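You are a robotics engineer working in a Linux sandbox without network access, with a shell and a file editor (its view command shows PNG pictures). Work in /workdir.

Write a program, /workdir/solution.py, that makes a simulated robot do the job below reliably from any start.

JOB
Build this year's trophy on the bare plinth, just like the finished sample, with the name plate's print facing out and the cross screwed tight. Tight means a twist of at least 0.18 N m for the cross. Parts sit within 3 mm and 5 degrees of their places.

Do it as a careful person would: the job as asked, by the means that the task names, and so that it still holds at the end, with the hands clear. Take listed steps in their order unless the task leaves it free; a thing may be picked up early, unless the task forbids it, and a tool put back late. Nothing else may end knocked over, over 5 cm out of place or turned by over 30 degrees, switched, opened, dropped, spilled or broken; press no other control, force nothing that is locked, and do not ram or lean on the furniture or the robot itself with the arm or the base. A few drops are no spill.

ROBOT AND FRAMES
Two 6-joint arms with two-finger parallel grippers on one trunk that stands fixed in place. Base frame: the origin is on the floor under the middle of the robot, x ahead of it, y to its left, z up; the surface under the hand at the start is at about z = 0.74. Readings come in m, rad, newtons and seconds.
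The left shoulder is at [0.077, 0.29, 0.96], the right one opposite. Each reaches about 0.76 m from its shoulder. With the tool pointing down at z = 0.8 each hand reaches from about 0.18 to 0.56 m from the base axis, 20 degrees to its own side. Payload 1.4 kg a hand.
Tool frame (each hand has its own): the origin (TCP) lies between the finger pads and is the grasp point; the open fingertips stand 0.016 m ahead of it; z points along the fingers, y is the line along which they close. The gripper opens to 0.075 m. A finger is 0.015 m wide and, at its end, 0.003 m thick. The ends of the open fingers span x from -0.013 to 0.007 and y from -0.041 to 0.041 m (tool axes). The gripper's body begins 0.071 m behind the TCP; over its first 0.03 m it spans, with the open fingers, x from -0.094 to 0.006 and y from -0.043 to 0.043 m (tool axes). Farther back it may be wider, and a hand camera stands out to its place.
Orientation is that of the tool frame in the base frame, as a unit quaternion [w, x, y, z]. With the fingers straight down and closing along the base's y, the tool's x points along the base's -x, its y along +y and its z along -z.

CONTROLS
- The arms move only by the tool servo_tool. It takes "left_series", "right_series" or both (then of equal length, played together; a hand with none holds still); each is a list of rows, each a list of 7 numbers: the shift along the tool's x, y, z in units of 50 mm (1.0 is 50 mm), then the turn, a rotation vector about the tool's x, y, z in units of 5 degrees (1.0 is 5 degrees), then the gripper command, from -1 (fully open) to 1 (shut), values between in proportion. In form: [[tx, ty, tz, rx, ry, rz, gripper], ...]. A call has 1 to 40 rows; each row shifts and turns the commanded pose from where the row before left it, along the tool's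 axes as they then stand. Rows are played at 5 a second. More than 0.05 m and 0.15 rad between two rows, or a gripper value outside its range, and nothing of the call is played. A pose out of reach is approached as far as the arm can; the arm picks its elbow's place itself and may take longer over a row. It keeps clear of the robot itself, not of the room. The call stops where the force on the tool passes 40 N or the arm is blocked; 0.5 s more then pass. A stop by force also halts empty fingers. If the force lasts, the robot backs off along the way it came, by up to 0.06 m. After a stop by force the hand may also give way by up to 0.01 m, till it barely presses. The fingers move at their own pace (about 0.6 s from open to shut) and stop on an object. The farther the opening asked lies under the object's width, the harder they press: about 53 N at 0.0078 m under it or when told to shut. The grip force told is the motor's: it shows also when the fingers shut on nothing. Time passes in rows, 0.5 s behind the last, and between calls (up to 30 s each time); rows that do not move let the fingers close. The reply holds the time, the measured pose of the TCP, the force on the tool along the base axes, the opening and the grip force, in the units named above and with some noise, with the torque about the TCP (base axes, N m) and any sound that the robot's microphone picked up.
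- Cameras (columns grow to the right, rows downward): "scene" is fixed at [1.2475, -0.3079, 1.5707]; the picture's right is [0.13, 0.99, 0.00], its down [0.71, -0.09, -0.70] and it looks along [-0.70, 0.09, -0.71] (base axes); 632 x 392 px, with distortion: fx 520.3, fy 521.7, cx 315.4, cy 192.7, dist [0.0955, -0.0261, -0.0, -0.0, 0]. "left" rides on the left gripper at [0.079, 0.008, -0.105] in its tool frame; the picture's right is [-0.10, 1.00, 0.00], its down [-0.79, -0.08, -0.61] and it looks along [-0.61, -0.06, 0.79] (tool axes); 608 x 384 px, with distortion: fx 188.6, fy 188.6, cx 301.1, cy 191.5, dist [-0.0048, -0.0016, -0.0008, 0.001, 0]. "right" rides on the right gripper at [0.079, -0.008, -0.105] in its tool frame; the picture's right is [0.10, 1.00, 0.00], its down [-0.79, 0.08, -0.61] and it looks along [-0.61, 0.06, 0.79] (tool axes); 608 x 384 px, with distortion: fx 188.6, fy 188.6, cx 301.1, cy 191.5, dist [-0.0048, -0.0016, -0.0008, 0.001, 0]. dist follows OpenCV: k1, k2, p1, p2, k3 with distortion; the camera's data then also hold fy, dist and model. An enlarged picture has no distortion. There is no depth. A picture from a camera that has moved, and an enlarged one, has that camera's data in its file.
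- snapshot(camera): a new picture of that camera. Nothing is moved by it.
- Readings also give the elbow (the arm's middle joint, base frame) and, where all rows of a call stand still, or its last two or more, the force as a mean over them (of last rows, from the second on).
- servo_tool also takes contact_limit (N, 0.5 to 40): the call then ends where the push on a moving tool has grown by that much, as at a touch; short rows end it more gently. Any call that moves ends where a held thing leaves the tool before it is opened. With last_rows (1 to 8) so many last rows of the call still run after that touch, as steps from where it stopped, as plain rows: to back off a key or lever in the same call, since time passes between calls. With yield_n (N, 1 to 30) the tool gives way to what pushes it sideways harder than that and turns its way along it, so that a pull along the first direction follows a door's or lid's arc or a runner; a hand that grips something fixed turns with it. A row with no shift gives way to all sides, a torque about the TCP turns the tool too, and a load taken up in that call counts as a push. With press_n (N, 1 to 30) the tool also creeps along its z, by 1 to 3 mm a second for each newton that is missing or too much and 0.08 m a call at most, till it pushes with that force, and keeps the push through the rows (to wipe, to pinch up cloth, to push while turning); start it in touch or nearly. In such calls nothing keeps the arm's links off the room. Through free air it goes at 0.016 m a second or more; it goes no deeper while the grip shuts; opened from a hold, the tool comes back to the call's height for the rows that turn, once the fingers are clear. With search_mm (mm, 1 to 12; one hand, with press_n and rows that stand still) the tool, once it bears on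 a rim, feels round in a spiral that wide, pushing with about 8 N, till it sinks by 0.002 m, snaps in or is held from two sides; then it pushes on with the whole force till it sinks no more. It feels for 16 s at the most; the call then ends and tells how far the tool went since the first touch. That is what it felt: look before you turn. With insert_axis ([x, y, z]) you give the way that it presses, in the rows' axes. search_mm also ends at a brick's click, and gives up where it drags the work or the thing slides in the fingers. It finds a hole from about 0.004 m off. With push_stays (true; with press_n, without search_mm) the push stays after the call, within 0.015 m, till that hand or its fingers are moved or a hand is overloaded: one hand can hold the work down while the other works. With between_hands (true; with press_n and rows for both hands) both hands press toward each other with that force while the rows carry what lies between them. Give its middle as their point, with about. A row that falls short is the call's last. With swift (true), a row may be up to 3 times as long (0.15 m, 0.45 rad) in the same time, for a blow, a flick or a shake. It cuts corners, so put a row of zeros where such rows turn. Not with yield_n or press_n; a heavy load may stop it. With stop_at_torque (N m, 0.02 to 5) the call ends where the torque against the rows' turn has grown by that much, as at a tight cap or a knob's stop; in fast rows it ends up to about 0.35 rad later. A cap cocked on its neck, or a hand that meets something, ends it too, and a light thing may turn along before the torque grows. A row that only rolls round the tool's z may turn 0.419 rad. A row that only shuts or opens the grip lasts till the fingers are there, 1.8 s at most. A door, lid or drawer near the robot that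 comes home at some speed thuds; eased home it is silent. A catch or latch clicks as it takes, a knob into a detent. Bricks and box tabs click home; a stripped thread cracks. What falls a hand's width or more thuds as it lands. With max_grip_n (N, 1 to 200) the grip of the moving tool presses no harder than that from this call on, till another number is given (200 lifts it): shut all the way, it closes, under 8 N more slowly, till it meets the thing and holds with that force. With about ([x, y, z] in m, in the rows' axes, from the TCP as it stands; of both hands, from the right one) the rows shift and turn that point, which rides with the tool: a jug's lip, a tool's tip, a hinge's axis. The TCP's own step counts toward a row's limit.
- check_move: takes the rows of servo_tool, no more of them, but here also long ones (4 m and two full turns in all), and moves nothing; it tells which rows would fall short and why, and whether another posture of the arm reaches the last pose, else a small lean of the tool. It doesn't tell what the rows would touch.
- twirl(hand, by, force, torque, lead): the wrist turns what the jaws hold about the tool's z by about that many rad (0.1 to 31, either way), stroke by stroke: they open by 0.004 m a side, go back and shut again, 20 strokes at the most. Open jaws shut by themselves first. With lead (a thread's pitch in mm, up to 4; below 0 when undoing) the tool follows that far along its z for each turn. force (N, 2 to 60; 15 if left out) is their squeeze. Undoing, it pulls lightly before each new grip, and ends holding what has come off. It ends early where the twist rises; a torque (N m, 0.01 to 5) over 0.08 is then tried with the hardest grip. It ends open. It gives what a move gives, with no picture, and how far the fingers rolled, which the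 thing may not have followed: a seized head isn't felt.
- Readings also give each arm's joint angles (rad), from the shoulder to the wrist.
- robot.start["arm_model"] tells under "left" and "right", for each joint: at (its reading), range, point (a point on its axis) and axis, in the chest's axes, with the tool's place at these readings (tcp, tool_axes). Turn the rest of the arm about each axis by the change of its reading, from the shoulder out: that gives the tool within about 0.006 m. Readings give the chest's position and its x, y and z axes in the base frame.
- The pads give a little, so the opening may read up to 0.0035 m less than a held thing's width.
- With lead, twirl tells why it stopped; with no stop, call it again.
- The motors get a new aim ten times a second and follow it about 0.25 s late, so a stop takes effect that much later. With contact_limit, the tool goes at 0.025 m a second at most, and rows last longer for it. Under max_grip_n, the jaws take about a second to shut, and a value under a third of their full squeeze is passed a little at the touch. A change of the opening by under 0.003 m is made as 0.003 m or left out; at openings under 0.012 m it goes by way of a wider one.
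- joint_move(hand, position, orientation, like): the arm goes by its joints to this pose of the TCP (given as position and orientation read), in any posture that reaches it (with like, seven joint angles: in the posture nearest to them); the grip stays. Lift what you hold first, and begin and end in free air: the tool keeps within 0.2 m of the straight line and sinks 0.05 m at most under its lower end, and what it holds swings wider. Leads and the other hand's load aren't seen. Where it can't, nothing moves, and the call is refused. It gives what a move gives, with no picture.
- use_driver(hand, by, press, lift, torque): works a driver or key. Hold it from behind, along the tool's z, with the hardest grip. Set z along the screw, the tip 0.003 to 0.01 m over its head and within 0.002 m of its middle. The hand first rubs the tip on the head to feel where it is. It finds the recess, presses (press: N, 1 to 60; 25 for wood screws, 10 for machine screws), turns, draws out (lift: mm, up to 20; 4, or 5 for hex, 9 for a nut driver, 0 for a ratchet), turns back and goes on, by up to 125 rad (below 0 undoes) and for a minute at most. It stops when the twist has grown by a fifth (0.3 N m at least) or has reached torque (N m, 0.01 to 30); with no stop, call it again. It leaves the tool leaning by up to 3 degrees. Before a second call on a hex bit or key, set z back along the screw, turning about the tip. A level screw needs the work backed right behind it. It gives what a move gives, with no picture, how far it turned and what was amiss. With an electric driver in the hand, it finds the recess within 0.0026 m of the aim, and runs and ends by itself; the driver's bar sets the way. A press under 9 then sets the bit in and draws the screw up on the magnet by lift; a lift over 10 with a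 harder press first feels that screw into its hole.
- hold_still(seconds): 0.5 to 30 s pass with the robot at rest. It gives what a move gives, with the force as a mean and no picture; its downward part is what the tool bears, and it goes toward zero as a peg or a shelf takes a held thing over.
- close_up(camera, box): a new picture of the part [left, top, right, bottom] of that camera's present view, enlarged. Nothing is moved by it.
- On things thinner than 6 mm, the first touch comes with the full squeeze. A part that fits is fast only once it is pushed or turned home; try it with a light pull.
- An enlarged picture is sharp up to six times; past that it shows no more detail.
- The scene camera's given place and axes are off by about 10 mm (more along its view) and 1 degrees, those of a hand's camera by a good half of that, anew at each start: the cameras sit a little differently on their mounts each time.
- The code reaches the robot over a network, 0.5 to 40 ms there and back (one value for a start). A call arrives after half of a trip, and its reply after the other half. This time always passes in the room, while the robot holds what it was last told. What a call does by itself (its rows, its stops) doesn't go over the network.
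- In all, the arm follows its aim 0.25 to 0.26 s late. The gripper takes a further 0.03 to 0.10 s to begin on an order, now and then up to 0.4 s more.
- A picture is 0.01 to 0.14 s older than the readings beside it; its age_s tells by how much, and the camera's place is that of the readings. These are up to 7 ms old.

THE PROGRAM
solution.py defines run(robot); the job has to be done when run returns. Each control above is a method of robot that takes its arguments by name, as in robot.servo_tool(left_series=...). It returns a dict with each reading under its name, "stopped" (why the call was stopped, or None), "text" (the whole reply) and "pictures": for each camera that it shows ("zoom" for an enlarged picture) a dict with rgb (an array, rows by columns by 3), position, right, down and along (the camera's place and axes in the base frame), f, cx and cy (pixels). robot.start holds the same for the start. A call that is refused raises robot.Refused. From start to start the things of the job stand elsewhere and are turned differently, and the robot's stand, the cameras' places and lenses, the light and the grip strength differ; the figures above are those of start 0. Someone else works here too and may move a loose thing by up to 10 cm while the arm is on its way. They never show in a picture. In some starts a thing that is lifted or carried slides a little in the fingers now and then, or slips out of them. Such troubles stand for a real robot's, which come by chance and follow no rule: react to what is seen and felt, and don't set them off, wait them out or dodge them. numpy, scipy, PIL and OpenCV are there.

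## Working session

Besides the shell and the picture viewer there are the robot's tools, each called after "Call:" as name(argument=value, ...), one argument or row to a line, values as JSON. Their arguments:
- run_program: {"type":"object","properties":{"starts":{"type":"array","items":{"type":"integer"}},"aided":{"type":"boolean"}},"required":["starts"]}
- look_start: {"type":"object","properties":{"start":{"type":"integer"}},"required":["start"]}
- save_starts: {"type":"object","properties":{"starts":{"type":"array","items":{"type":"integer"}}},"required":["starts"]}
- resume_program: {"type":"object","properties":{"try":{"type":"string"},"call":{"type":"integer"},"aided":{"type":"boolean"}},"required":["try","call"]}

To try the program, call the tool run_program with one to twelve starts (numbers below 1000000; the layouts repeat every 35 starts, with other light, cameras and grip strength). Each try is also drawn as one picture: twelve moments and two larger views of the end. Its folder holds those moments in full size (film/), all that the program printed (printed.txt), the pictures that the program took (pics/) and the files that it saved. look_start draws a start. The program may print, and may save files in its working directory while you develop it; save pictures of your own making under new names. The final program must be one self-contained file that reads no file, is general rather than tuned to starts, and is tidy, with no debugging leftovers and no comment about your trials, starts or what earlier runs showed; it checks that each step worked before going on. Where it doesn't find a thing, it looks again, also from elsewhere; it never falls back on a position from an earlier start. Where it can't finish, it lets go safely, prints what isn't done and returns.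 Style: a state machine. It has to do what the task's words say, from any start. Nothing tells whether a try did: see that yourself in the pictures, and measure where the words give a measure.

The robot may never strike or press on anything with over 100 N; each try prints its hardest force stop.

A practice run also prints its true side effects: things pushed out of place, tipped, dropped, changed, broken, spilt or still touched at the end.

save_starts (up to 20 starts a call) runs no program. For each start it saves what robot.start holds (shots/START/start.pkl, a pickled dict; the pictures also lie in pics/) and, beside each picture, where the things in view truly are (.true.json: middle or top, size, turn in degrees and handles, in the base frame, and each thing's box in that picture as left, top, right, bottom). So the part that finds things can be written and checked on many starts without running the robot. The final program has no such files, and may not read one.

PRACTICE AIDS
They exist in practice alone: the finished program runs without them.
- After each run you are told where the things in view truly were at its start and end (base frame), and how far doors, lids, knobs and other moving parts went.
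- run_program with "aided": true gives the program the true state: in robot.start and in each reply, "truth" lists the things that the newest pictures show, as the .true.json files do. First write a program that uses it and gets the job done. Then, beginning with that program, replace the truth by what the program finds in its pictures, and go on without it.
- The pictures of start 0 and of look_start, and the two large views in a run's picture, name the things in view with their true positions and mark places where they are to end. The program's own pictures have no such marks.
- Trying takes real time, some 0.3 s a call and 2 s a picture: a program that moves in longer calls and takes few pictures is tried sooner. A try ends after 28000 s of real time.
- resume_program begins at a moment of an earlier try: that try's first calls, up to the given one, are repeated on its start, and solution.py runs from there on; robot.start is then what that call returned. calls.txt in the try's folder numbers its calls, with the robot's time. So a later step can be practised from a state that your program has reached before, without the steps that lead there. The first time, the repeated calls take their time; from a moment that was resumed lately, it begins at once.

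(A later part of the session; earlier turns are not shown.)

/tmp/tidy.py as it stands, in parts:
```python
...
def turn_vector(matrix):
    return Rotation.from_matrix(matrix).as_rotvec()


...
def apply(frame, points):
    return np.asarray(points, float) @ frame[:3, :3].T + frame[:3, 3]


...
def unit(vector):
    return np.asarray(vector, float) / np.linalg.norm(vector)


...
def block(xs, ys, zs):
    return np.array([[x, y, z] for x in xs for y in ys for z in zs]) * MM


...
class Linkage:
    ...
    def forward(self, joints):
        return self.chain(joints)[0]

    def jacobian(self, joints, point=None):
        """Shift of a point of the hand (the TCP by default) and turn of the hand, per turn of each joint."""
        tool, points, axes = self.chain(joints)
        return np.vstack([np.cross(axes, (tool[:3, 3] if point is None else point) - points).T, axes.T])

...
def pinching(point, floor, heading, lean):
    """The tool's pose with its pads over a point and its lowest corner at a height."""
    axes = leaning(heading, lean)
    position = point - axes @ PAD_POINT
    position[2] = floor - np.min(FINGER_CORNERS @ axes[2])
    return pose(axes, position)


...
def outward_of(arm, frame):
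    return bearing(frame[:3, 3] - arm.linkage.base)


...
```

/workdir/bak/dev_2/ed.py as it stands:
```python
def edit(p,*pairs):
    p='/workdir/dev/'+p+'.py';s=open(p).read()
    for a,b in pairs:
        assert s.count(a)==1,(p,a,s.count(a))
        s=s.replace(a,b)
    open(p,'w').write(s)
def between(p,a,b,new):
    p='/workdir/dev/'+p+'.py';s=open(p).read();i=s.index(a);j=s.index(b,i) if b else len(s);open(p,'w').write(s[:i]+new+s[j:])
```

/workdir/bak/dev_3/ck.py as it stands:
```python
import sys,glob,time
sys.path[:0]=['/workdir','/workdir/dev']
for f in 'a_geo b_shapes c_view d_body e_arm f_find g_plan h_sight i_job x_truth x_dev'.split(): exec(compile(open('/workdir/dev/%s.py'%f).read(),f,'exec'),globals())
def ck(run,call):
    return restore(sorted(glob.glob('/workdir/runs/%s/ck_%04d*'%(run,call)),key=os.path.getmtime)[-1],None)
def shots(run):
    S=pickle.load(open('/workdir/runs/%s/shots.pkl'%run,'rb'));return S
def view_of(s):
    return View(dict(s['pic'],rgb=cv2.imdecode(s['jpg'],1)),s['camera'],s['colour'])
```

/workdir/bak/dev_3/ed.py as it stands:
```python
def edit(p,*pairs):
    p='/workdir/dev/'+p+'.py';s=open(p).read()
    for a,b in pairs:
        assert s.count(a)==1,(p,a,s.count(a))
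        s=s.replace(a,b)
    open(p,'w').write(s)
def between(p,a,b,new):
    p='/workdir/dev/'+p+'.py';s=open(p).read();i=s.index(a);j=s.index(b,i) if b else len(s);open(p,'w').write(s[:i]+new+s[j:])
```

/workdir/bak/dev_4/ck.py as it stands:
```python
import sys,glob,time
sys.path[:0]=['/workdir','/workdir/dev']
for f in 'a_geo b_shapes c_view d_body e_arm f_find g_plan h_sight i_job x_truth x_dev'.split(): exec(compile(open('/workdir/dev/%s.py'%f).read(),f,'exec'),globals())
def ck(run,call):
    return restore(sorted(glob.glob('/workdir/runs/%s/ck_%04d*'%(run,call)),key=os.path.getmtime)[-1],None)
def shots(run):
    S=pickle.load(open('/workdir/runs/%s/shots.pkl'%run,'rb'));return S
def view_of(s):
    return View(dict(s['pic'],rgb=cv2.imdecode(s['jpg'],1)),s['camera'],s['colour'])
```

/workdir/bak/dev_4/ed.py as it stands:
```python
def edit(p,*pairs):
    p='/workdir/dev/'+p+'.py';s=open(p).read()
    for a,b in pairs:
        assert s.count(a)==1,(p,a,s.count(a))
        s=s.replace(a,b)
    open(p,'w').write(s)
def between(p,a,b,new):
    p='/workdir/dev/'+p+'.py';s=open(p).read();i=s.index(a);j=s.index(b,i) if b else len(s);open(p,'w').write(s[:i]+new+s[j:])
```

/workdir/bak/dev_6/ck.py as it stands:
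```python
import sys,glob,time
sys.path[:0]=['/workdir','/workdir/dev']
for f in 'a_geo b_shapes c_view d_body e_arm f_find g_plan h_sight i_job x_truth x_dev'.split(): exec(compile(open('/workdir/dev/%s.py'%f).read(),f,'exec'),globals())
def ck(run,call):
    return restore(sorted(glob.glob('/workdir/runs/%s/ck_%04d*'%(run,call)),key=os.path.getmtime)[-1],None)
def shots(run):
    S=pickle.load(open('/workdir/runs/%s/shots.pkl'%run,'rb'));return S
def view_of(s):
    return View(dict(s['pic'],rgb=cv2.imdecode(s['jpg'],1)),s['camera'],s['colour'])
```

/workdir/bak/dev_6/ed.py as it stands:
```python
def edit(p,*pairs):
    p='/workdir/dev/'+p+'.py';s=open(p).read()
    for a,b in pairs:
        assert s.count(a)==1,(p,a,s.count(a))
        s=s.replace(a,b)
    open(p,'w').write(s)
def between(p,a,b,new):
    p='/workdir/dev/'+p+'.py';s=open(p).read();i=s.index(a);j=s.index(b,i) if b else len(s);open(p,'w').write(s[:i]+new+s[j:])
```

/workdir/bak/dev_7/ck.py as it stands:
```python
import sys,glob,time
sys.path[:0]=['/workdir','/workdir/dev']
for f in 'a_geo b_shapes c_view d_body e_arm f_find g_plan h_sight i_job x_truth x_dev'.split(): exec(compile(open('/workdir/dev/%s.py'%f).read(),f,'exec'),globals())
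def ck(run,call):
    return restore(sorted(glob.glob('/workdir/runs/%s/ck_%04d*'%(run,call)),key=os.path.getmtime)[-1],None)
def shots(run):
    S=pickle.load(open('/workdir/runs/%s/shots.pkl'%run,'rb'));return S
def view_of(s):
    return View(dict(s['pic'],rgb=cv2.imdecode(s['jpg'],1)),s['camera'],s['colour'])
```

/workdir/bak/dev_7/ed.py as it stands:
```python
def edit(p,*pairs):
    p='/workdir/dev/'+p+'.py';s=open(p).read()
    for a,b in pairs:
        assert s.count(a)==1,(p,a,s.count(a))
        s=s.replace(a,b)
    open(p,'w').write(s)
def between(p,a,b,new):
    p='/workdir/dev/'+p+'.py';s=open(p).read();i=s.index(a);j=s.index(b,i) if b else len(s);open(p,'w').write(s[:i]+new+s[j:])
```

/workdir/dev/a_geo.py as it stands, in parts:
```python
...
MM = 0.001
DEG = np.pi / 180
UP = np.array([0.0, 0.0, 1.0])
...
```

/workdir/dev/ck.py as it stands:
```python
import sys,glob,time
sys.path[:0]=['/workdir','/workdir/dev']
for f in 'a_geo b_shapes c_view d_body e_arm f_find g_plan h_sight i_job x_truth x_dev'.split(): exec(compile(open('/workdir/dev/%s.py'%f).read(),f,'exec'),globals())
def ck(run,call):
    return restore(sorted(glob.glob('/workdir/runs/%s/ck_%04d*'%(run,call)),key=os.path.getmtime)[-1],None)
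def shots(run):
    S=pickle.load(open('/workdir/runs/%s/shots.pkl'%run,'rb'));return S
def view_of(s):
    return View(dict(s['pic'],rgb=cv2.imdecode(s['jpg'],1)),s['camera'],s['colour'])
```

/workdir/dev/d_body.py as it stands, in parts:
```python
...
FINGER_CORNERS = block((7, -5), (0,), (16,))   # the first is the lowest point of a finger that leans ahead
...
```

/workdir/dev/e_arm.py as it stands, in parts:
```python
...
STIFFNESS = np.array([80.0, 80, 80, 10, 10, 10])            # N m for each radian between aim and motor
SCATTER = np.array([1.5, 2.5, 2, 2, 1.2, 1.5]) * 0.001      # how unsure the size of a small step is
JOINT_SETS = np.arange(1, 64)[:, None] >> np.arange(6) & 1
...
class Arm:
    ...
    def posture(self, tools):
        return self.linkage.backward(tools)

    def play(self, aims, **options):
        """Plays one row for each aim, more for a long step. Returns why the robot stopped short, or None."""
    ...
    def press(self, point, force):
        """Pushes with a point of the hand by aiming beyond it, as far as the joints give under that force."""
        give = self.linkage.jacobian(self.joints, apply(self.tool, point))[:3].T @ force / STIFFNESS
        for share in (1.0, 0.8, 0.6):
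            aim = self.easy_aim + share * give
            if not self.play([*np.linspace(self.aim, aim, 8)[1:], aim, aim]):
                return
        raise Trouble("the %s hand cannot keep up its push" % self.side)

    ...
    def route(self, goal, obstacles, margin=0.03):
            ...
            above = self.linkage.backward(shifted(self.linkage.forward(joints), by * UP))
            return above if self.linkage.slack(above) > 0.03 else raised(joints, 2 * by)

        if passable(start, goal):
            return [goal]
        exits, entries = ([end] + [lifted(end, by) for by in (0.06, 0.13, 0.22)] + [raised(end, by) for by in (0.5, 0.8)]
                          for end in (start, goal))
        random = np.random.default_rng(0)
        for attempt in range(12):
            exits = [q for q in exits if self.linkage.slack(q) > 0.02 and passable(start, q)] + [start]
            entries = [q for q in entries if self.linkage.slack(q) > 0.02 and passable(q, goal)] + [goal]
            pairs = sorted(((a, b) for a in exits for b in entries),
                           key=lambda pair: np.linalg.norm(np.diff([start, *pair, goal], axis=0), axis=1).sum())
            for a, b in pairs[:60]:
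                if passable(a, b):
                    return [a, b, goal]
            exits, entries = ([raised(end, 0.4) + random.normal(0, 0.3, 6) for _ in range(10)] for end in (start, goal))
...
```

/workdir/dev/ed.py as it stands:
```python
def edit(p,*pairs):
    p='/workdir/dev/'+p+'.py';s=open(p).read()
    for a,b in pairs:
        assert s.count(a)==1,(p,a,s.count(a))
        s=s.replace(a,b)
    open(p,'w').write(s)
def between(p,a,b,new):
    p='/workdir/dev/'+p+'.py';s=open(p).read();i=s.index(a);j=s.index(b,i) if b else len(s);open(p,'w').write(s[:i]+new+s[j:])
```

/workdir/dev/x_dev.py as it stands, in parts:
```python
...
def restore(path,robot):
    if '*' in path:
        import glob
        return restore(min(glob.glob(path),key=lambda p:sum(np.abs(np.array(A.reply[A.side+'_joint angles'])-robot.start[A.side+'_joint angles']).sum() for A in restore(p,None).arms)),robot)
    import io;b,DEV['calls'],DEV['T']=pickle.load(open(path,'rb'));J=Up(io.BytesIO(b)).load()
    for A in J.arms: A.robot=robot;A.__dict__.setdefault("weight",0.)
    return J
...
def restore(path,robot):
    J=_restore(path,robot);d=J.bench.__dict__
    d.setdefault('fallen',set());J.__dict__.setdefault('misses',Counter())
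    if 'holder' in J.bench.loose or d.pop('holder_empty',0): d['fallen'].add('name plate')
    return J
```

Call:
run_program(
  starts=[79,102],
)

```text
start 79: the program ran to its end; ended at 242 s after 198 calls; force stops 0; side effects: none; picture: runs/051_start79/film.png
truly, at the start (base frame, m): round foot middle [0.42, -0.374, 0.747], turned 60.0 degrees; large ring middle [0.394, 0.187, 0.745], turned 98.0 degrees; cone middle [0.635, 0.214, 0.753], turned -137.0 degrees; medium ring middle [0.452, -0.216, 0.745], turned 100.0 degrees; stem middle [0.565, -0.32, 0.757], turned -58.0 degrees; small ring middle [0.497, 0.18, 0.745], turned 136.0 degrees; collar middle [0.419, 0.028, 0.747], turned -165.0 degrees; neck middle [0.718, -0.257, 0.747], turned -28.0 degrees; crown middle [0.608, 0.284, 0.756], turned 14.0 degrees; name plate middle [0.551, -0.194, 0.76], turned -99.0 degrees; cross middle [0.554, -0.401, 0.748], turned 165.0 degrees; plate holder middle [0.551, -0.194, 0.746], turned -99.0 degrees; bare plinth middle [0.57, -0.01, 0.84], turned -90.0 degrees
truly, at the end (base frame, m): round foot middle [0.42, -0.374, 0.747], turned 60.0 degrees; large ring middle [0.394, 0.187, 0.745], turned 98.0 degrees; cone middle [0.635, 0.214, 0.753], turned -137.0 degrees; medium ring middle [0.452, -0.216, 0.745], turned 100.0 degrees; stem middle [0.565, -0.32, 0.757], turned -58.0 degrees; small ring middle [0.497, 0.18, 0.745], turned 136.0 degrees; collar middle [0.419, 0.028, 0.747], turned -165.0 degrees; neck middle [0.718, -0.257, 0.747], turned -28.0 degrees; crown middle [0.608, 0.284, 0.756], turned 14.0 degrees; name plate middle [0.551, -0.194, 0.76], turned -99.0 degrees; cross middle [0.554, -0.401, 0.748],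 turned 165.0 degrees; bare plinth middle [0.57, -0.01, 0.84], turned -90.0 degrees; plate holder middle [0.551, -0.194, 0.746], turned -99.0 degrees; finished trophy middle [0.792, 0.132, 0.857], turned -109.0 degrees; sample sign middle [0.803, 0.28, 0.76], turned -90.0 degrees
pped in row 1 (left hand): the arm was blocked (hand on something outside); the commanded pose is now the measured one []
55 40 steps 0.8 STOP [-0.7  0.1  1.1] d [ 2.2 -0.2 -0.3] q [ 0.3   0.98  1.39  0.08  0.83 -0.63] t 3.4
55 40 steps after ok [-0.8  0.   0.8] d [ 2.4 -0.3 -0. ] q [ 0.3   0.98  1.39  0.08  0.83 -0.63] t 5.9
   ! 158 stopped in row 5 (left hand): the arm was blocked (hand on something outside); the commanded pose is now the measured one []
55 40 ramp 1 STOP [ 1.2  0.1 -0.4] d [ 0.8 -0.2 -1. ] q [ 0.3   0.98  1.41  0.06  0.83 -0.62] t 2.0
55 40 ramp after ok [-0.3  0.6  0.6] d [ 1.2 -0.3 -0.6] q [ 0.3   0.98  1.41  0.06  0.83 -0.62] t 4.5
   ! 172 stopped in row 9 (left hand): the arm was blocked (hand on something outside); the commanded pose is now the measured one []
60 30 old 1 STOP [-1.   0.6  0.4] d [-1.1  1.3 -0.3] q [ 0.31  0.92  1.65 -0.32  0.92 -0.4 ] t 2.8
60 30 old after ok [-1.4  0.7  1.2] d [-0.9  1.2  0.2] q [ 0.31  0.92  1.64 -0.32  0.92 -0.4 ] t 5.4
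60 30 steps 0.2 ok [-2.9  0.1  4.5] d [ 2.9 -0.4  1.5] q [ 0.31  0.93  1.62 -0.31  0.92 -0.4 ] t 0.8
60 30 steps 0.4 ok [0.1 0.9 8.1] d [ 2.2  0.2 -0.2] q [ 0.31  0.93  1.62 -0.31  0.92 -0.4 ] t 1.5
   ! 183 stopped in row 1 (left hand): the arm was blocked (hand on something outside); the commanded pose is now the measured one []
60 30 steps 0.6 STOP [0.2 0.3 0.8] d [ 2.7 -0.2  0.7] q [ 0.31  0.93  1.62 -0.31  0.92 -0.39] t 2.7
60 30 steps after ok [ 0.   0.6 -0.1] d [ 2.8 -0.4  1. ] q [ 0.31  0.93  1.62 -0.31  0.92 -0.4 ] t 5.2
   ! 192 stopped in row 5 (left hand): the arm was blocked (hand on something outside); the commanded pose is now the measured one []
60 30 ramp 1 STOP [-2.8 -0.4  0.6] d [-1.2  0.7 -0.2] q [ 0.31  0.92  1.65 -0.33  0.92 -0.4 ] t 2.1
60 30 ramp after ok [-2.5  0.6  0.8] d [-0.8  0.5  0.7] q [ 0.31  0.92  1.65 -0.33  0.91 -0.4 ] t 4.6
Traceback (most recent call last):
  File "solution.py", line 2562, in run
    try: main(robot)
         ~~~~^^^^^^^
  File "solution.py", line 2587, in main
    arm.go(arm.posture(shifted(tool, APPROACH * UP)), bench.obstacles())
    ~~~~~~^^^^^^^^^^^^^^^^^^^^^^^^^^^^^^^^^^^^^^^^^^^^^^^^^^^^^^^^^^^^^^
  File "solution.py", line 945, in go
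    self.move(self.route(goal, obstacles), free=True)
              ~~~~~~~~~~^^^^^^^^^^^^^^^^^
  File "solution.py", line 913, in route
    raise Trouble("the %s arm has no room where it is to go" % self.side)
<run_path>.Trouble: the left arm has no room where it is to go
real time 169

start 102: the program ran to its end; ended at 267 s after 216 calls; force stops 0; side effects: none; picture: runs/051_start102/film.png
truly, at the start (base frame, m): round foot middle [0.402, -0.218, 0.747], turned 129.0 degrees; large ring middle [0.37, -0.121, 0.745], turned -139.0 degrees; cone middle [0.39, 0.239, 0.753], turned -124.0 degrees; medium ring middle [0.491, -0.198, 0.745], turned -143.0 degrees; stem middle [0.297, -0.361, 0.757], turned 76.0 degrees; small ring middle [0.462, 0.162, 0.745], turned -133.0 degrees; collar middle [0.518, 0.115, 0.747], turned -25.0 degrees; neck middle [0.611, -0.068, 0.747], turned -112.0 degrees; crown middle [0.521, 0.197, 0.756], turned 33.0 degrees; name plate middle [0.58, -0.336, 0.76], turned -85.0 degrees; cross middle [0.331, -0.026, 0.748], turned -130.0 degrees; bare plinth middle [0.47, -0.01, 0.84], turned -90.0 degrees; plate holder middle [0.58, -0.336, 0.746], turned -85.0 degrees
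truly, at the end (base frame, m): round foot middle [0.402, -0.218, 0.747], turned 129.0 degrees; large ring middle [0.37, -0.121, 0.745], turned -139.0 degrees; cone middle [0.39, 0.239, 0.753], turned -124.0 degrees; medium ring middle [0.491, -0.198, 0.745], turned -143.0 degrees; small ring middle [0.462, 0.162, 0.745], turned -133.0 degrees; collar middle [0.518, 0.115, 0.747], turned -25.0 degrees; neck middle [0.611, -0.068, 0.747], turned -112.0 degrees; crown middle [0.521, 0.197, 0.756], turned 33.0 degrees; name plate middle [0.58, -0.336, 0.76], turned -85.0 degrees; cross middle [0.331, -0.026, 0.748], turned -130.0 degrees; bare plinth middle [0.47, -0.01, 0.84], turned -90.0 degrees; plate holder middle [0.58, -0.336, 0.746], turned -85.0 degrees; finished trophy middle [0.795, 0.051, 0.857], turned -71.0 degrees; sample sign middle [0.703, 0.28, 0.76], turned -90.0 degrees
hing outside); the commanded pose is now the measured one []
55 40 steps 1.0 STOP [1.8 0.4 0.3] d [7.5 1.9 0.4] q [ 0.32  0.78  1.84 -0.08  0.83 -0.72] t 4.2
55 40 steps after ok [ 1.8 -0.2  1.4] d [7.5 2.1 0.6] q [ 0.32  0.78  1.84 -0.08  0.83 -0.72] t 6.7
   ! 175 stopped in row 5 (right hand): the arm was blocked (hand on something outside); the commanded pose is now the measured one []
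55 40 ramp 1 STOP [1.9 0.4 1.7] d [4.1 1.5 0.5] q [ 0.32  0.77  1.85 -0.07  0.83 -0.72] t 2.1
55 40 ramp after ok [ 0.9 -0.1  0.2] d [4.2 1.6 0.6] q [ 0.32  0.77  1.85 -0.07  0.83 -0.72] t 4.6
   ! 189 stopped in row 9 (right hand): the arm was blocked (hand on something outside); the commanded pose is now the measured one []
60 30 old 1 STOP [0.7 0.6 0. ] d [4. 1. 1.] q [ 0.33  0.75  2.03 -0.45  0.92 -0.48] t 2.9
60 30 old after ok [ 1.  -0.3  0.9] d [4.2 1.  1.2] q [ 0.33  0.75  2.03 -0.45  0.92 -0.48] t 5.4
60 30 steps 0.2 ok [-0.4 -1.1  4.4] d [3.1 0.7 0.6] q [ 0.33  0.75  2.03 -0.43  0.92 -0.49] t 0.7
60 30 steps 0.4 ok [-0.1 -0.1  7. ] d [ 2.6 -0.3 -0.6] q [ 0.33  0.75  2.03 -0.43  0.93 -0.49] t 1.5
60 30 steps 0.6 ok [-0.8  0.6 14. ] d [ 1.1 -1.2 -1.9] q [ 0.33  0.74  2.03 -0.42  0.93 -0.49] t 2.2
   ! 201 stopped in row 1 (right hand): the arm was blocked (hand on something outside); the commanded pose is now the measured one []
60 30 steps 0.8 STOP [0.5 0.  0.8] d [5.  0.9 0.8] q [ 0.33  0.75  2.03 -0.45  0.92 -0.48] t 3.4
60 30 steps after ok [ 0.   0.2 -0.2] d [4.9 1.  0.9] q [ 0.33  0.75  2.03 -0.45  0.92 -0.48] t 5.9
   ! 210 stopped in row 5 (right hand): the arm was blocked (hand on something outside); the commanded pose is now the measured one []
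60 30 ramp 1 STOP [ 0.3 -0.2  0.3] d [3.2 0.9 1.1] q [ 0.33  0.75  2.04 -0.45  0.92 -0.48] t 2.1
60 30 ramp after ok [0.  0.7 1. ] d [3.4 1.  1.3] q [ 0.33  0.75  2.04 -0.45  0.92 -0.48] t 4.6
Traceback (most recent call last):
  File "solution.py", line 2562, in run
    try: main(robot)
         ~~~~^^^^^^^
  File "solution.py", line 2587, in main
    arm.go(arm.posture(shifted(tool, APPROACH * UP)), bench.obstacles())
    ~~~~~~^^^^^^^^^^^^^^^^^^^^^^^^^^^^^^^^^^^^^^^^^^^^^^^^^^^^^^^^^^^^^^
  File "solution.py", line 945, in go
    self.move(self.route(goal, obstacles), free=True)
              ~~~~~~~~~~^^^^^^^^^^^^^^^^^
  File "solution.py", line 913, in route
    raise Trouble("the %s arm has no room where it is to go" % self.side)
<run_path>.Trouble: the right arm has no room where it is to go
real time 187
```

```bash
cd /workdir && for r in 051_start79 051_start102; do grep -v '^   !' runs/$r/printed.txt | grep -v after | head -30| cut -c1-140; done
```

```text
60 40 old 1 STOP [0.2 0.3 0.8] d [-0.2  1.  -1. ] q [ 0.29  0.97  1.5  -0.1   0.77 -0.57] t 2.8
60 40 steps 0.2 ok [-3.5  0.6  3.3] d [1.1 0.2 0.1] q [ 0.28  0.97  1.49 -0.11  0.77 -0.57] t 0.7
60 40 steps 0.4 ok [-0.8  0.8  8.4] d [ 0.9  0.9 -1.3] q [ 0.29  0.98  1.49 -0.1   0.77 -0.57] t 1.5
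60 40 steps 0.6 ok [-0.2  0.2 12.2] d [-0.3  1.5 -2.9] q [ 0.29  0.98  1.49 -0.1   0.77 -0.57] t 2.2
60 40 steps 0.8 STOP [0.3 1.5 1.9] d [ 2.8  0.2 -0. ] q [ 0.29  0.98  1.49 -0.11  0.77 -0.57] t 3.4
60 40 ramp 1 STOP [0.2 0.  0.9] d [ 0.9  0.2 -1.2] q [ 0.28  0.97  1.5  -0.13  0.77 -0.57] t 2.1
55 40 old 1 STOP [ 0.7 -0.1  0.3] d [-0.5  0.1 -0.9] q [ 0.3   0.97  1.41  0.06  0.83 -0.62] t 2.9
55 40 steps 0.2 ok [-2.4  0.6  3.5] d [ 0.9 -0.2 -0.2] q [ 0.3   0.98  1.41  0.06  0.83 -0.63] t 0.7
55 40 steps 0.4 ok [0.2 0.  8.2] d [ 0.8  0.6 -1.6] q [ 0.3   0.98  1.41  0.07  0.83 -0.63] t 1.4
55 40 steps 0.6 ok [-2.3  0.1 12.5] d [-1.3  1.4 -4. ] q [ 0.3   0.98  1.41  0.08  0.83 -0.63] t 2.1
55 40 steps 0.8 STOP [-0.7  0.1  1.1] d [ 2.2 -0.2 -0.3] q [ 0.3   0.98  1.39  0.08  0.83 -0.63] t 3.4
55 40 ramp 1 STOP [ 1.2  0.1 -0.4] d [ 0.8 -0.2 -1. ] q [ 0.3   0.98  1.41  0.06  0.83 -0.62] t 2.0
60 30 old 1 STOP [-1.   0.6  0.4] d [-1.1  1.3 -0.3] q [ 0.31  0.92  1.65 -0.32  0.92 -0.4 ] t 2.8
60 30 steps 0.2 ok [-2.9  0.1  4.5] d [ 2.9 -0.4  1.5] q [ 0.31  0.93  1.62 -0.31  0.92 -0.4 ] t 0.8
60 30 steps 0.4 ok [0.1 0.9 8.1] d [ 2.2  0.2 -0.2] q [ 0.31  0.93  1.62 -0.31  0.92 -0.4 ] t 1.5
60 30 steps 0.6 STOP [0.2 0.3 0.8] d [ 2.7 -0.2  0.7] q [ 0.31  0.93  1.62 -0.31  0.92 -0.39] t 2.7
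60 30 ramp 1 STOP [-2.8 -0.4  0.6] d [-1.2  0.7 -0.2] q [ 0.31  0.92  1.65 -0.33  0.92 -0.4 ] t 2.1
Traceback (most recent call last):
  File "solution.py", line 2562, in run
    try: main(robot)
         ~~~~^^^^^^^
  File "solution.py", line 2587, in main
    arm.go(arm.posture(shifted(tool, APPROACH * UP)), bench.obstacles())
    ~~~~~~^^^^^^^^^^^^^^^^^^^^^^^^^^^^^^^^^^^^^^^^^^^^^^^^^^^^^^^^^^^^^^
  File "solution.py", line 945, in go
    self.move(self.route(goal, obstacles), free=True)
              ~~~~~~~~~~^^^^^^^^^^^^^^^^^
  File "solution.py", line 913, in route
    raise Trouble("the %s arm has no room where it is to go" % self.side)
<run_path>.Trouble: the left arm has no room where it is to go
60 40 old 1 STOP [1.1 0.5 1.2] d [ 5.   1.6 -0.6] q [ 0.3   0.79  1.9  -0.24  0.76 -0.67] t 2.9
60 40 steps 0.2 ok [-0.2  0.6  3.8] d [ 2.1  1.1 -0.6] q [ 0.3   0.78  1.9  -0.21  0.76 -0.67] t 0.7
60 40 steps 0.4 ok [-0.6 -0.4  8.4] d [ 1.8  0.4 -1.6] q [ 0.3   0.78  1.9  -0.21  0.77 -0.67] t 1.5
60 40 steps 0.6 ok [-1.2  0.5 12.2] d [ 0.5 -0.5 -2.7] q [ 0.3   0.78  1.91 -0.2   0.77 -0.68] t 2.2
60 40 steps 0.8 STOP [ 0.7 -0.3  1.5] d [ 4.4  1.7 -0.1] q [ 0.3   0.79  1.9  -0.23  0.76 -0.67] t 3.4
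60 40 ramp 1 STOP [1.4 0.7 0.9] d [ 4.1  1.3 -0.5] q [ 0.3   0.79  1.9  -0.22  0.76 -0.67] t 2.0
55 40 old 1 STOP [2.5 0.6 1.2] d [5.5 1.4 0.9] q [ 0.32  0.77  1.85 -0.07  0.84 -0.72] t 2.8
55 40 steps 0.2 ok [ 0.3 -0.3  3.3] d [3.8 1.1 0.8] q [ 0.32  0.77  1.85 -0.07  0.83 -0.72] t 0.7
55 40 steps 0.4 ok [-0.6 -0.6  9.1] d [ 3.5  0.  -0.2] q [ 0.32  0.77  1.85 -0.07  0.84 -0.72] t 1.4
55 40 steps 0.6 ok [-0.3  0.1 12.7] d [ 2.3 -0.8 -1.3] q [ 0.32  0.77  1.85 -0.06  0.84 -0.72] t 2.2
55 40 steps 0.8 ok [-0.9 -0.3 16.2] d [ 2.8 -1.  -1.1] q [ 0.32  0.77  1.85 -0.05  0.84 -0.72] t 3.0
55 40 steps 1.0 STOP [1.8 0.4 0.3] d [7.5 1.9 0.4] q [ 0.32  0.78  1.84 -0.08  0.83 -0.72] t 4.2
55 40 ramp 1 STOP [1.9 0.4 1.7] d [4.1 1.5 0.5] q [ 0.32  0.77  1.85 -0.07  0.83 -0.72] t 2.1
60 30 old 1 STOP [0.7 0.6 0. ] d [4. 1. 1.] q [ 0.33  0.75  2.03 -0.45  0.92 -0.48] t 2.9
60 30 steps 0.2 ok [-0.4 -1.1  4.4] d [3.1 0.7 0.6] q [ 0.33  0.75  2.03 -0.43  0.92 -0.49] t 0.7
60 30 steps 0.4 ok [-0.1 -0.1  7. ] d [ 2.6 -0.3 -0.6] q [ 0.33  0.75  2.03 -0.43  0.93 -0.49] t 1.5
60 30 steps 0.6 ok [-0.8  0.6 14. ] d [ 1.1 -1.2 -1.9] q [ 0.33  0.74  2.03 -0.42  0.93 -0.49] t 2.2
60 30 steps 0.8 STOP [0.5 0.  0.8] d [5.  0.9 0.8] q [ 0.33  0.75  2.03 -0.45  0.92 -0.48] t 3.4
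60 30 ramp 1 STOP [ 0.3 -0.2  0.3] d [3.2 0.9 1.1] q [ 0.33  0.75  2.04 -0.45  0.92 -0.48] t 2.1
Traceback (most recent call last):
  File "solution.py", line 2562, in run
    try: main(robot)
         ~~~~^^^^^^^
  File "solution.py", line 2587, in main
    arm.go(arm.posture(shifted(tool, APPROACH * UP)), bench.obstacles())
    ~~~~~~^^^^^^^^^^^^^^^^^^^^^^^^^^^^^^^^^^^^^^^^^^^^^^^^^^^^^^^^^^^^^^
  File "solution.py", line 945, in go
    self.move(self.route(goal, obstacles), free=True)
              ~~~~~~~~~~^^^^^^^^^^^^^^^^^
  File "solution.py", line 913, in route
```

```bash
cd /workdir && cat > dev/t68.py <<'E'
from ck import *
for run,res in (('050_start79',{(60,40):(.6,.8),(55,40):(.6,.8),(60,30):(.4,.6)}),('050_start102',{(60,40):(.6,.8),(55,40):(.8,1),(60,30):(.6,.8)})):
    J=restore(sorted(glob.glob('runs/'+run+'/ck_*TIGHTEN*'))[0],None);bench=J.bench
    arm=J.arms[0 if bench.plinth[0,3]>0.55 else 1];s=-1 if arm.side=='left' else 1
    pts=apply(bench.plinth, block((-8,), (-46, 46), (0,)));point=pts[np.argmax(-s*pts[:,1])]
    for (lean,aside),sh in res.items():
        tool=pinching(point,point[2],outward_of(arm,bench.plinth)+s*aside*DEG,lean*DEG);q=arm.posture(tool)
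        give=arm.linkage.jacobian(q,apply(tool,FINGER_CORNERS[0]))[:3].T@(-22*UP)/STIFFNESS
        for w,k in zip(('ok  ','STOP'),sh):
            t2=arm.linkage.forward(q+k*give)
            print(run,lean,aside,w,(k*give*1000).round(0),'norm %.0f'%(1000*np.linalg.norm(k*give)),'shift %.0f'%(np.linalg.norm((t2-tool)[:3,3])/MM),'turn %.3f'%np.linalg.norm(turn_vector(t2[:3,:3]@tool[:3,:3].T)))
E
OMP_NUM_THREADS=1 python3 dev/t68.py; grep -h "stroke" runs/050_start{70,77,99,71}/log.txt | awk 'NR%1==0' | cut -c1-160 | grep -E "0\.[3-9][0-9]* " | tail -12
```

```text
050_start79 60 40 ok   [  1.  91.  55. 173.  98.   0.] norm 225 shift 111 turn 0.333
050_start79 60 40 STOP [  1. 121.  73. 230. 131.   0.] norm 300 shift 147 turn 0.444
050_start79 55 40 ok   [  1.  91.  55. 159.  95.   0.] norm 214 shift 109 turn 0.320
050_start79 55 40 STOP [  1. 122.  73. 213. 127.   0.] norm 286 shift 144 turn 0.427
050_start79 60 30 ok   [  1.  61.  38. 138.  48.   0.] norm 162 shift 81 turn 0.241
050_start79 60 30 STOP [  1.  92.  57. 207.  71.   0.] norm 244 shift 121 turn 0.362
050_start102 60 40 ok   [  0.  78.  47. 164. 105.  -0.] norm 215 shift 94 turn 0.308
050_start102 60 40 STOP [  1. 104.  63. 219. 140.  -0.] norm 287 shift 125 turn 0.410
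050_start102 55 40 ok   [  1. 104.  64. 203. 134.  -0.] norm 273 shift 123 turn 0.395
050_start102 55 40 STOP [  1. 131.  80. 254. 167.  -0.] norm 341 shift 152 turn 0.494
050_start102 60 30 ok   [  0.  79.  49. 201.  76.  -0.] norm 234 shift 104 turn 0.337
050_start102 60 30 STOP [  1. 105.  66. 268. 102.  -0.] norm 312 shift 137 turn 0.449
830[229] stroke 68.63 -22.46 9.00 [ 0.09  0.11  0.04  0.05  0.07 -0.4  -0.4  -0.4  -0.4  -0.4 ] 166.08
844[230] stroke 67.56 -22.64 9.00 [ 0.03  0.09  0.06  0.12  0.1  -0.4  -0.4  -0.4  -0.4  -0.4 ] 165.35
857[231] stroke 68.38 -22.23 9.00 [ 0.06  0.08  0.07  0.1   0.09 -0.4  -0.4  -0.4  -0.4  -0.4 ] 165.76
888[233] stroke 68.60 -22.17 8.60 [0.08 0.07 0.07 0.12 0.1  0.   0.   0.4  0.   0.  ] 164.79
905[234] stroke 67.41 -22.96 9.00 [ 0.08  0.1   0.07  0.1   0.06  0.   -0.4  -0.4  -0.4  -0.4 ] 164.01
920[235] stroke 69.02 -22.30 9.00 [ 0.09  0.1   0.12  0.1   0.1  -0.4  -0.4  -0.4  -0.4  -0.4 ] 164.17
934[236] stroke 68.03 -22.97 9.00 [ 0.04  0.07  0.07  0.09  0.13 -0.4  -0.4  -0.4  -0.4  -0.4 ] 163.15
951[237] stroke 67.39 -21.97 9.00 [ 0.11  0.1   0.11  0.1   0.12 -0.4  -0.4  -0.4  -0.4  -0.4 ] 163.82
967[238] stroke 67.89 -22.80 8.60 [0.13 0.17 0.19 0.2  0.13 0.   0.4  0.4  0.4  0.4 ] 162.67
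982[239] stroke 68.96 -20.74 9.00 [0.3  0.31 0.39 0.4  0.7  0.   0.   0.   0.   0.4 ] 162.60
946[239] stroke -3.20 -93.24 9.00 [0.24 0.26 0.33 0.39 0.35 0.   0.   0.   0.   0.  ] 163.19
955[240] stroke -0.31 -17.93 9.00 [0.49 0.  ] 162.60
```

```bash
cd /workdir && cat > /tmp/p.py <<'E'
import sys;sys.path.insert(0,'/workdir/dev')
from ed import *
edit('e_arm',('''SCATTER = np.array''','''MOST_GIVE = 0.17                                            # a motor that trails its aim by much more counts as blocked
SCATTER = np.array'''),
('''        """Pushes with a point of the hand by aiming beyond it, as far as the joints give under that force."""
''','''        """Pushes with a point of the hand, with at most that force, by aiming as far beyond it as the joints give."""
'''),
('''        for share in (1.0, 0.8, 0.6):
            aim = self.easy_aim + share * give
            if not self.play([*np.linspace(self.aim, aim, 8)[1:], aim, aim]):
                return
''','''        give *= min(1, MOST_GIVE / np.abs(give).max())
        for share in (1.0, 0.8, 0.6):
            aim = self.easy_aim + share * give
            stopped = self.play([*np.linspace(self.aim, aim, 8)[1:], aim, aim])
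            if not stopped and self.force @ unit(force) < -0.2 * np.linalg.norm(force):
                return
'''),
('for attempt in range(12)','for _ in range(12)'))
E
python3 /tmp/p.py
grep -n -B14 -A3 TROUBLE runs/050_start84/log.txt | sed 's/  */ /g' | cut -c1-190
```

```text
72-140[52] watch 174 False 1.98 [ 0.2 0.08 -0.08] 113.39
73-143[53] plinth 0.98 [-0.39 -0.12 -0.42 -0.59 1.11 0.96]
74-144[54] measure name plate 0.95 1.00 [ 3.2 1.7 -2.4 6.7 -41.3 2. ]
75-144[54] print 1011.34 -1.00 0.25 0.00 1.0
76-144[54] == CHOOSE name plate
77-144[54] == PICK round foot
78-144[54] pick round foot right 45.00 1.04 1.54 0.07 up [0. 0. 1.] at [ 0.54 -0.29 0.74] pad [0. 0. 7.45]
79-149[56] measure round foot 1.00 0.88 [-3.8 -3.4 2. -0.7 -4.4 -0.1]
80-152[57] measure round foot 0.96 0.87 [-0. 0.4 0.3 -0.9 0. -0.1]
81-154[57] settle [ 0.3 -0.1 0.4 -0.1 -0.3 -0.1]
82-155[57] closed 54.20 58.00
83-157[57] == ROUTE round foot
84-158[58] measure round foot 0.89 0.91 [ 0.5 0. 0.4 0.6 -12.3 7.6]
85-158[58] == THREAD round foot
86:159[58] TROUBLE the right arm was stopped (stopped in row 12 (right hand): the held thing left the tool; the commanded pose is now the measured one)
87-159[58] == RECOVER round foot
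88-166[58] == CHOOSE round foot
89-174[60] fallen round foot 1.89 [1.89, 1.89, 1.88, 1.89, 1.89] [ 0.55 -0.29 0.75] [ 0. -0. -1.]
--
238-496[155] pick collar left 45.00 -83.73 1.67 0.05 up [0. 0. 1.] at [0.26 0.14 0.74] pad [-0. 0. 8.45]
239-503[157] measure collar 1.00 0.86 [-1.5 1.6 2.3 -6.2 -3.5 0.4]
240-506[158] measure collar 0.98 0.71 [ 0.9 -0.6 -0.2 -6.2 -6.6 0.8]
241-509[158] settle [-0.3 -0.5 -0.2 -0.4 -0.1 -0.2]
242-510[158] closed 33.70 35.97
243-512[158] == ROUTE collar
244-513[159] measure collar 1.00 0.94 [ 0.1 0.9 0.2 -4.4 -5.5 1.2]
245-513[159] == THREAD collar
246-516[160] measure collar 0.22 0.96 [-0.1 0.8 -0.6 17.3 -1. 1.3]
247-517[161] measure collar 0.47 0.71 [ -0.1 0.6 -3.5 31.4 -21.1 -1.7]
248-518[162] measure collar 0.77 0.85 [-0.1 2.6 -2.9 78.8 4.2 4.9]
249-518[162] watch 130 True 2.26 [ 0.23 0.19 -0.15] -48.54
250-521[163] plinth 0.99 [-0.31 0.88 0.34 0.58 0.54 1.8 ]
251-525[165] 0.80 0.89 [ -0. -2. -0. -10. 11. 0.] 0.46 0.90 [ -0. 1. 1. -23. 2. -1.] 
252:525[165] TROUBLE the collar or the rod was not found in the right picture
253-525[165] == RECOVER collar
254-530[165] == ROUTE collar
255-531[166] measure collar 0.75 0.99 [ -0.1 0.7 0.3 17.7 -14.9 -1.2]
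256-531[166] == THREAD collar
257-536[167] measure collar 0.71 0.58 [ 0.2 1.8 -0.1 -4. 5.1 -0.5]
258-536[167] watch 125 True 2.72 [ 0.19 0.2 -0.18] -37.08
259-539[168] plinth 1.00 [ 0.7 -0.09 0. 1.05 -3.07 1.54]
260-543[170] 0.74 0.97 [-0. 1. -0. 13. 2. -1.] 0.47 0.82 [ -0. -7. 4. -43. -40. 3.] 
261:543[170] TROUBLE the collar or the rod was not found in the right picture
262-543[170] == RECOVER collar
263-548[170] == ROUTE collar
264-549[171] measure collar 0.69 0.25 [ 0. 0.6 -0. -7.9 -8.8 -4.1]
--
344-710[224] measure cross 0.92 0.96 [-0. -0.5 0. -1.4 3.7 9. ]
345-710[224] == START_CROSS cross
346-713[225] measure cross 1.00 0.94 [ 0. -0. -0. -3.9 -3.6 -14.7]
347-713[225] watch 328 True 2.06 [ 0.28 -0.12 -0.14] 68.00
348-716[226] plinth 0.99 [ 0.36 -1.08 -0.74 -1.19 -0.97 1.45]
349-720[228] sight [1.5 1.7] 13.51 tilt [0.1 0.5] 0.99 0.62 [-0. -1. 0. -6. 1. 5.] 1.00 1.00 [ 0. -1. -4. 14. -18. 9.] 
350-722[228] settle [-0.2 -0.6 0.6 0.5 -0.2 0.4]
351-724[230] sight [0.2 0.5] 3.94 tilt [-0.7 0.4] 0.99 0.92 [ 0. 0. -0. 1. 1. 5.] 0.97 0.84 [ -0. -1. -5. 14. -17. 4.] 
352-728[232] sight [-0.5 0.3] -0.90 tilt [-0.7 0.4] 0.92 0.91 [-0. -0. 0. -5. 7. 5.] 0.88 0.84 [ 1. -0. -4. 14. -12. 6.] 
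353-732[234] sight [1.1 1.2] 5.04 tilt [-1. -0.3] 0.96 0.87 [ -0. -1. -0. -14. 14. 0.] 0.98 0.83 [ 1. -0. -3. 9. -18. -1.] 
354-734[234] settle [ 0.2 -0.3 0.9 0.6 -0.3 0. ]
355-736[236] sight [ 0.1 -0. ] 3.45 tilt [-0.8 0.5] 0.95 0.92 [-0. 0. -0. -2. 3. 5.] 0.93 0.84 [ 2. -1. -3. 12. -19. -4.] 
356-740[238] sight [-0.5 0.4] -1.70 tilt [-0.9 0.4] 0.93 0.89 [-0. -0. 0. -5. 4. 1.] 0.80 0.84 [ 1. -0. -4. 12. -21. -10.] 
357-742[238] first yaw 159.49 0.47
358:746[238] TROUBLE the right arm cannot reach that far
359-746[238] == RECOVER cross
360-752[238] == VERIFY cross
361-753[239] plinth 0.99 [ 1.91 0.76 0.19 1.95 -4.82 3.12]
```

```bash
cd /workdir && grep -n -B36 -A1 "did not go" runs/050_start79/log.txt | sed 's/  */ /g' | cut -c1-150; grep -n -B30 -A1 "did not go" runs/050_start102/log.txt | sed 's/  */ /g' | cut -c1-150
```

```text
86-160[54] == ROUTE round foot
87-161[55] measure round foot 0.99 0.80 [ 0.2 -0.1 -0.2 -7.9 -24.2 -1.1]
88-161[55] == THREAD round foot
89-164[56] measure round foot 0.93 0.74 [ 0.3 -0. -0.1 -0.8 1.2 -5.4]
90-164[56] watch 278 True 2.43 [ 0.13 -0.3 -0.14] 28.78
91-167[57] plinth 0.98 [-0.96 0.46 -0.27 2.26 -0.97 0.87]
92-171[59] sight [4.8 1.9] 21.64 tilt [-0.6 -0.4] 0.87 0.86 [-0. -0. -0. -1. 0. -2.] 1.00 0.95 [ 3. 3. 5. -4. -0. 6.] 
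93-174[59] settle [-0.6 -0.4 -0.4 -0.3 -0.1 0.1]
94-176[61] sight [-0.1 1.5] 7.16 tilt [-0.2 -1. ] 0.93 0.92 [ 0. 0. -0. 1. -1. 1.] 1.00 1.00 [ 3. 4. 6. 5. -1. 16.] 
95-182[61] settle [ 0.4 0.2 0.7 -0.1 -0.1 -0.3]
96-184[63] sight [ 0.5 -0.7] 5.01 tilt [-0.8 0.1] 0.95 0.96 [ 0. -0. 0. 0. 0. 2.] 0.98 0.99 [ 3. 3. 6. -3. -3. 24.] 
97-193[63] settle [ 0.3 -0.2 0.2 0.1 0.2 -0.2]
98-195[65] sight [-0.6 1.1] 5.34 tilt [-0.6 -0.6] 0.93 0.96 [-0. -0. 0. 0. 0. -1.] 1.00 1.00 [ 3. 4. 6. 3. -5. 23.] 
99-197[65] settle [-0.1 0.4 0.2 0.1 0.3 0. ]
100-199[67] sight [ 0.7 -0.9] 5.64 tilt [-1. 0.3] 0.93 0.98 [ 0. 0. 0. 0. -0. -1.] 0.99 1.00 [ 3. 3. 6. -3. -1. 12.] 
101-200[67] settle [-0.6 0.4 0.1 0.3 0.3 0. ]
102-202[69] sight [-0. 0.6] 5.68 tilt [-0.7 -0.4] 0.90 0.96 [-0. 0. -0. -1. 1. -0.] 0.99 1.00 [ 3. 4. 6. 4. -4. 21.] 
103-206[71] sight [1.8 1.7] 0.32 tilt [-0.6 -0.3] 0.90 0.98 [ 0. 0. 0. 1. -0. -3.] 1.00 1.00 [ 3. 4. 5. 1. -0. 7.] 
104-210[73] sight [2.2 2.1] 5.85 tilt [-0.8 -0.4] 0.93 0.96 [ 0. -0. -0. 0. -1. -1.] 1.00 1.00 [ 3. 4. 5. 1. -0. 12.] 
105-213[73] settle [-0.7 -0.3 0.2 0. 0.1 0.4]
106-215[75] sight [ 0.9 -0.3] 6.16 tilt [-0.8 -0.2] 0.93 0.94 [-0. 0. 0. 0. 1. -0.] 0.98 0.99 [ 3. 3. 6. -2. -1. 9.] 
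107-222[75] settle [ 0.3 0.1 0.2 -0. 0.3 -0.4]
108-224[77] sight [-0.2 1. ] 4.64 tilt [-0.7 -0.4] 0.93 0.97 [ 0. -0. -0. -0. -0. 0.] 0.99 0.99 [ 3. 4. 5. -1. 0. 11.] 
109-230[77] settle [-0.5 -0.3 0.3 0. 0.3 0.2]
110-232[79] sight [ 0.8 -0.2] 5.59 tilt [-1.1 -0.1] 0.93 0.96 [ 0. -0. -0. 0. -0. -2.] 1.00 1.00 [ 3. 3. 5. 1. -2. 18.] 
111-240[79] settle [ 0.4 0.3 -0.4 -0.5 0.9 0.4]
112-242[81] sight [-0.3 -0. ] 6.18 tilt [-1.3 -0.9] 0.94 0.96 [-0. -0. 0. -0. 1. -0.] 0.97 1.00 [ 3. 3. 5. -1. 1. 10.] 
113-246[83] sight [0.5 0.5] -2.25 tilt [-0.8 -0.7] 0.91 0.95 [-0. 0. 0. 0. 1. -2.] 0.98 1.00 [ 2. 3. 4. -1. 3. -0.] 
114-250[85] sight [2.1 0.1] 10.81 tilt [-1.1 -0.5] 0.89 0.90 [ 0. -0. -0. -1. -1. 1.] 0.97 0.95 [ 2. 4. 2. 2. 3. 14.] 
115-256[85] settle [ 0.4 0.4 -0.2 -0.5 0.6 0.1]
116-258[87] sight [0.2 0.6] 7.73 tilt [-1.4 -1.2] 0.91 0.92 [-0. 0. 0. -0. -0. 1.] 0.98 0.98 [ 2. 4. 4. 3. -0. 12.] 
117-262[89] sight [1. 1.] -2.32 tilt [-0.8 -0.9] 0.95 0.96 [-0. 0. -0. 1. 0. 2.] 0.98 1.00 [ 2. 4. 3. 2. -0. 9.] 
118-266[91] sight [ 1.7 -0.4] 10.34 tilt [-0.7 -0. ] 0.88 0.93 [ 0. 0. 0. 0. -0. -2.] 0.99 0.97 [ 1. 4. 2. 3. 7. 14.] 
119-274[91] settle [-0.3 -0.1 -0. -0.5 0.4 0.1]
120-276[93] sight [-0. 0.6] 6.82 tilt [-1.2 -1.2] 0.90 0.90 [ 0. -0. -0. -0. -1. 2.] 0.97 0.99 [ 1. 4. 3. 1. 3. 10.] 
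121-280[95] sight [0.6 1. ] -2.76 tilt [-0.6 -0.8] 0.93 0.96 [-0. 0. 0. 0. 1. 1.] 0.99 1.00 [ 1. 3. 3. -1. 5. 1.] 
122:282[95] TROUBLE the round foot did not go on the rod
123-282[95] == RECOVER round foot
277-553[183] == ROUTE cross
278-554[184] measure cross 0.87 0.96 [ 0. -1. -1. -4.8 -2.1 -22.3]
279-554[184] == START_CROSS cross
280-557[185] measure cross 1.00 0.94 [ 0. -0.1 0. -8.2 -0.5 8.7]
281-557[185] watch 298 False 2.63 [ 0.23 -0.12 -0.12] 64.34
282-560[186] plinth 0.99 [-1.92 0.37 -3.19 1.39 2.32 1.53]
283-564[188] sight [-0.4 1.5] 17.80 tilt [0.1 0.4] 1.00 0.71 [-0. -1. 0. -4. -0. 4.] 1.00 0.79 [ 3. -0. -2. 11. -10. -3.] 
284-566[188] settle [-0.3 -0.8 0.4 0.6 0.1 0.3]
285-568[190] sight [0.4 0.3] 6.37 tilt [-0.9 0.6] 0.98 0.65 [ 0. -0. 0. -4. 2. 7.] 0.98 0.84 [ 3. 0. -1. 15. -10. -0.] 
286-572[192] sight [-0.6 0.2] 0.29 tilt [-0.7 0.5] 0.91 0.88 [ 0. -0. 0. -4. 0. 3.] 0.96 0.89 [ 3. 1. -2. 17. -15. -1.] 
287-576[194] sight [-0.7 0.2] 0.26 tilt [-0.2 0.5] 0.93 0.64 [ -0. -0. -0. -13. 10. -1.] 0.95 0.89 [ 2. 1. -1. 17. -12. -6.] 
288-585[194] settle [ 0. -0.1 -0.3 0.1 -0.2 0.4]
289-587[196] sight [-0.2 0.8] 5.41 tilt [-0.6 -0.2] 0.98 0.83 [-0. 0. -0. -0. 1. -2.] 0.95 0.86 [ 4. 0. -2. 15. -12. -4.] 
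290-589[196] settle [ 0.3 0.1 -0.5 0.4 0.3 0.1]
291-591[198] sight [ 1.5 -0.7] 7.61 tilt [-1.2 0.2] 1.00 0.94 [-0. 0. -0. -0. 2. 3.] 0.98 0.87 [ 2. 0. -1. 13. -10. -10.] 
292-592[198] settle [ 0.6 -0. 0.1 0.2 -0.2 -0.3]
293-594[200] sight [-1.3 0.8] 4.99 tilt [-0.3 -0.1] 0.98 0.88 [ 0. -0. 0. -1. -2. -2.] 0.96 0.93 [ 4. 0. -2. 15. -10. -5.] 
294-596[200] settle [ 0.5 -0.7 0.1 0.2 0.1 0.2]
295-598[202] sight [0.9 0.1] 5.88 tilt [-0.7 0.1] 0.97 0.86 [-0. -0. -0. 0. 1. -3.] 0.99 0.85 [ 3. 0. -2. 16. -10. -4.] 
296-602[204] sight [0.4 0.2] -0.37 tilt [-0.3 0.5] 0.92 0.90 [-0. -0. 0. 1. 3. 2.] 0.97 0.99 [ 3. 2. -3. 19. -16. -6.] 
297-606[206] sight [0.5 0.2] -0.40 tilt [-0.1 0.4] 0.92 0.90 [-0. 0. -0. -8. 5. -3.] 0.96 0.99 [ 3. 1. -1. 16. -10. -3.] 
298-612[206] settle [ 0. 0. 0. 0.4 -0. 0.1]
299-614[208] sight [0.7 0.9] 4.69 tilt [-0.8 -0.2] 0.95 0.87 [-0. 0. -0. -2. 0. 2.] 0.95 0.92 [ 3. 0. -2. 12. -12. -7.] 
300-616[208] settle [-0.7 -0.3 -0.3 0. -0.1 0.4]
301-618[210] sight [1. 0.3] 7.77 tilt [-0.5 -0.2] 1.00 0.95 [-0. 0. 0. 1. 0. -2.] 0.99 0.93 [ 2. 0. -1. 12. -12. -5.] 
302-622[212] sight [0.4 0.2] -0.55 tilt [-0.2 0.4] 0.93 0.91 [-0. -0. 0. 0. 5. -3.] 0.96 0.99 [ 3. 1. -2. 16. -11. -3.] 
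303-626[214] sight [0.5 0.2] -0.57 tilt [-0.1 0.3] 0.92 0.89 [-0. -0. -0. -5. 2. -0.] 0.96 0.99 [ 3. 1. -1. 15. -11. -7.] 
304-628[214] settle [-0.3 0.2 0.7 0.1 -0.7 0.1]
305-630[216] sight [-0. 0.9] 4.77 tilt [-0. -0.4] 0.96 0.90 [-0. 0. -0. -2. 1. 0.] 0.94 0.93 [ 3. 0. -1. 10. -9. -6.] 
306-634[218] sight [0.4 0.2] -0.70 tilt [-0.2 0.5] 0.93 0.89 [-0. -0. 0. 6. 6. 1.] 0.96 0.99 [ 2. 2. -3. 20. -19. -4.] 
307:636[218] TROUBLE the cross did not go on the rod
308-636[218] == RECOVER cross
```

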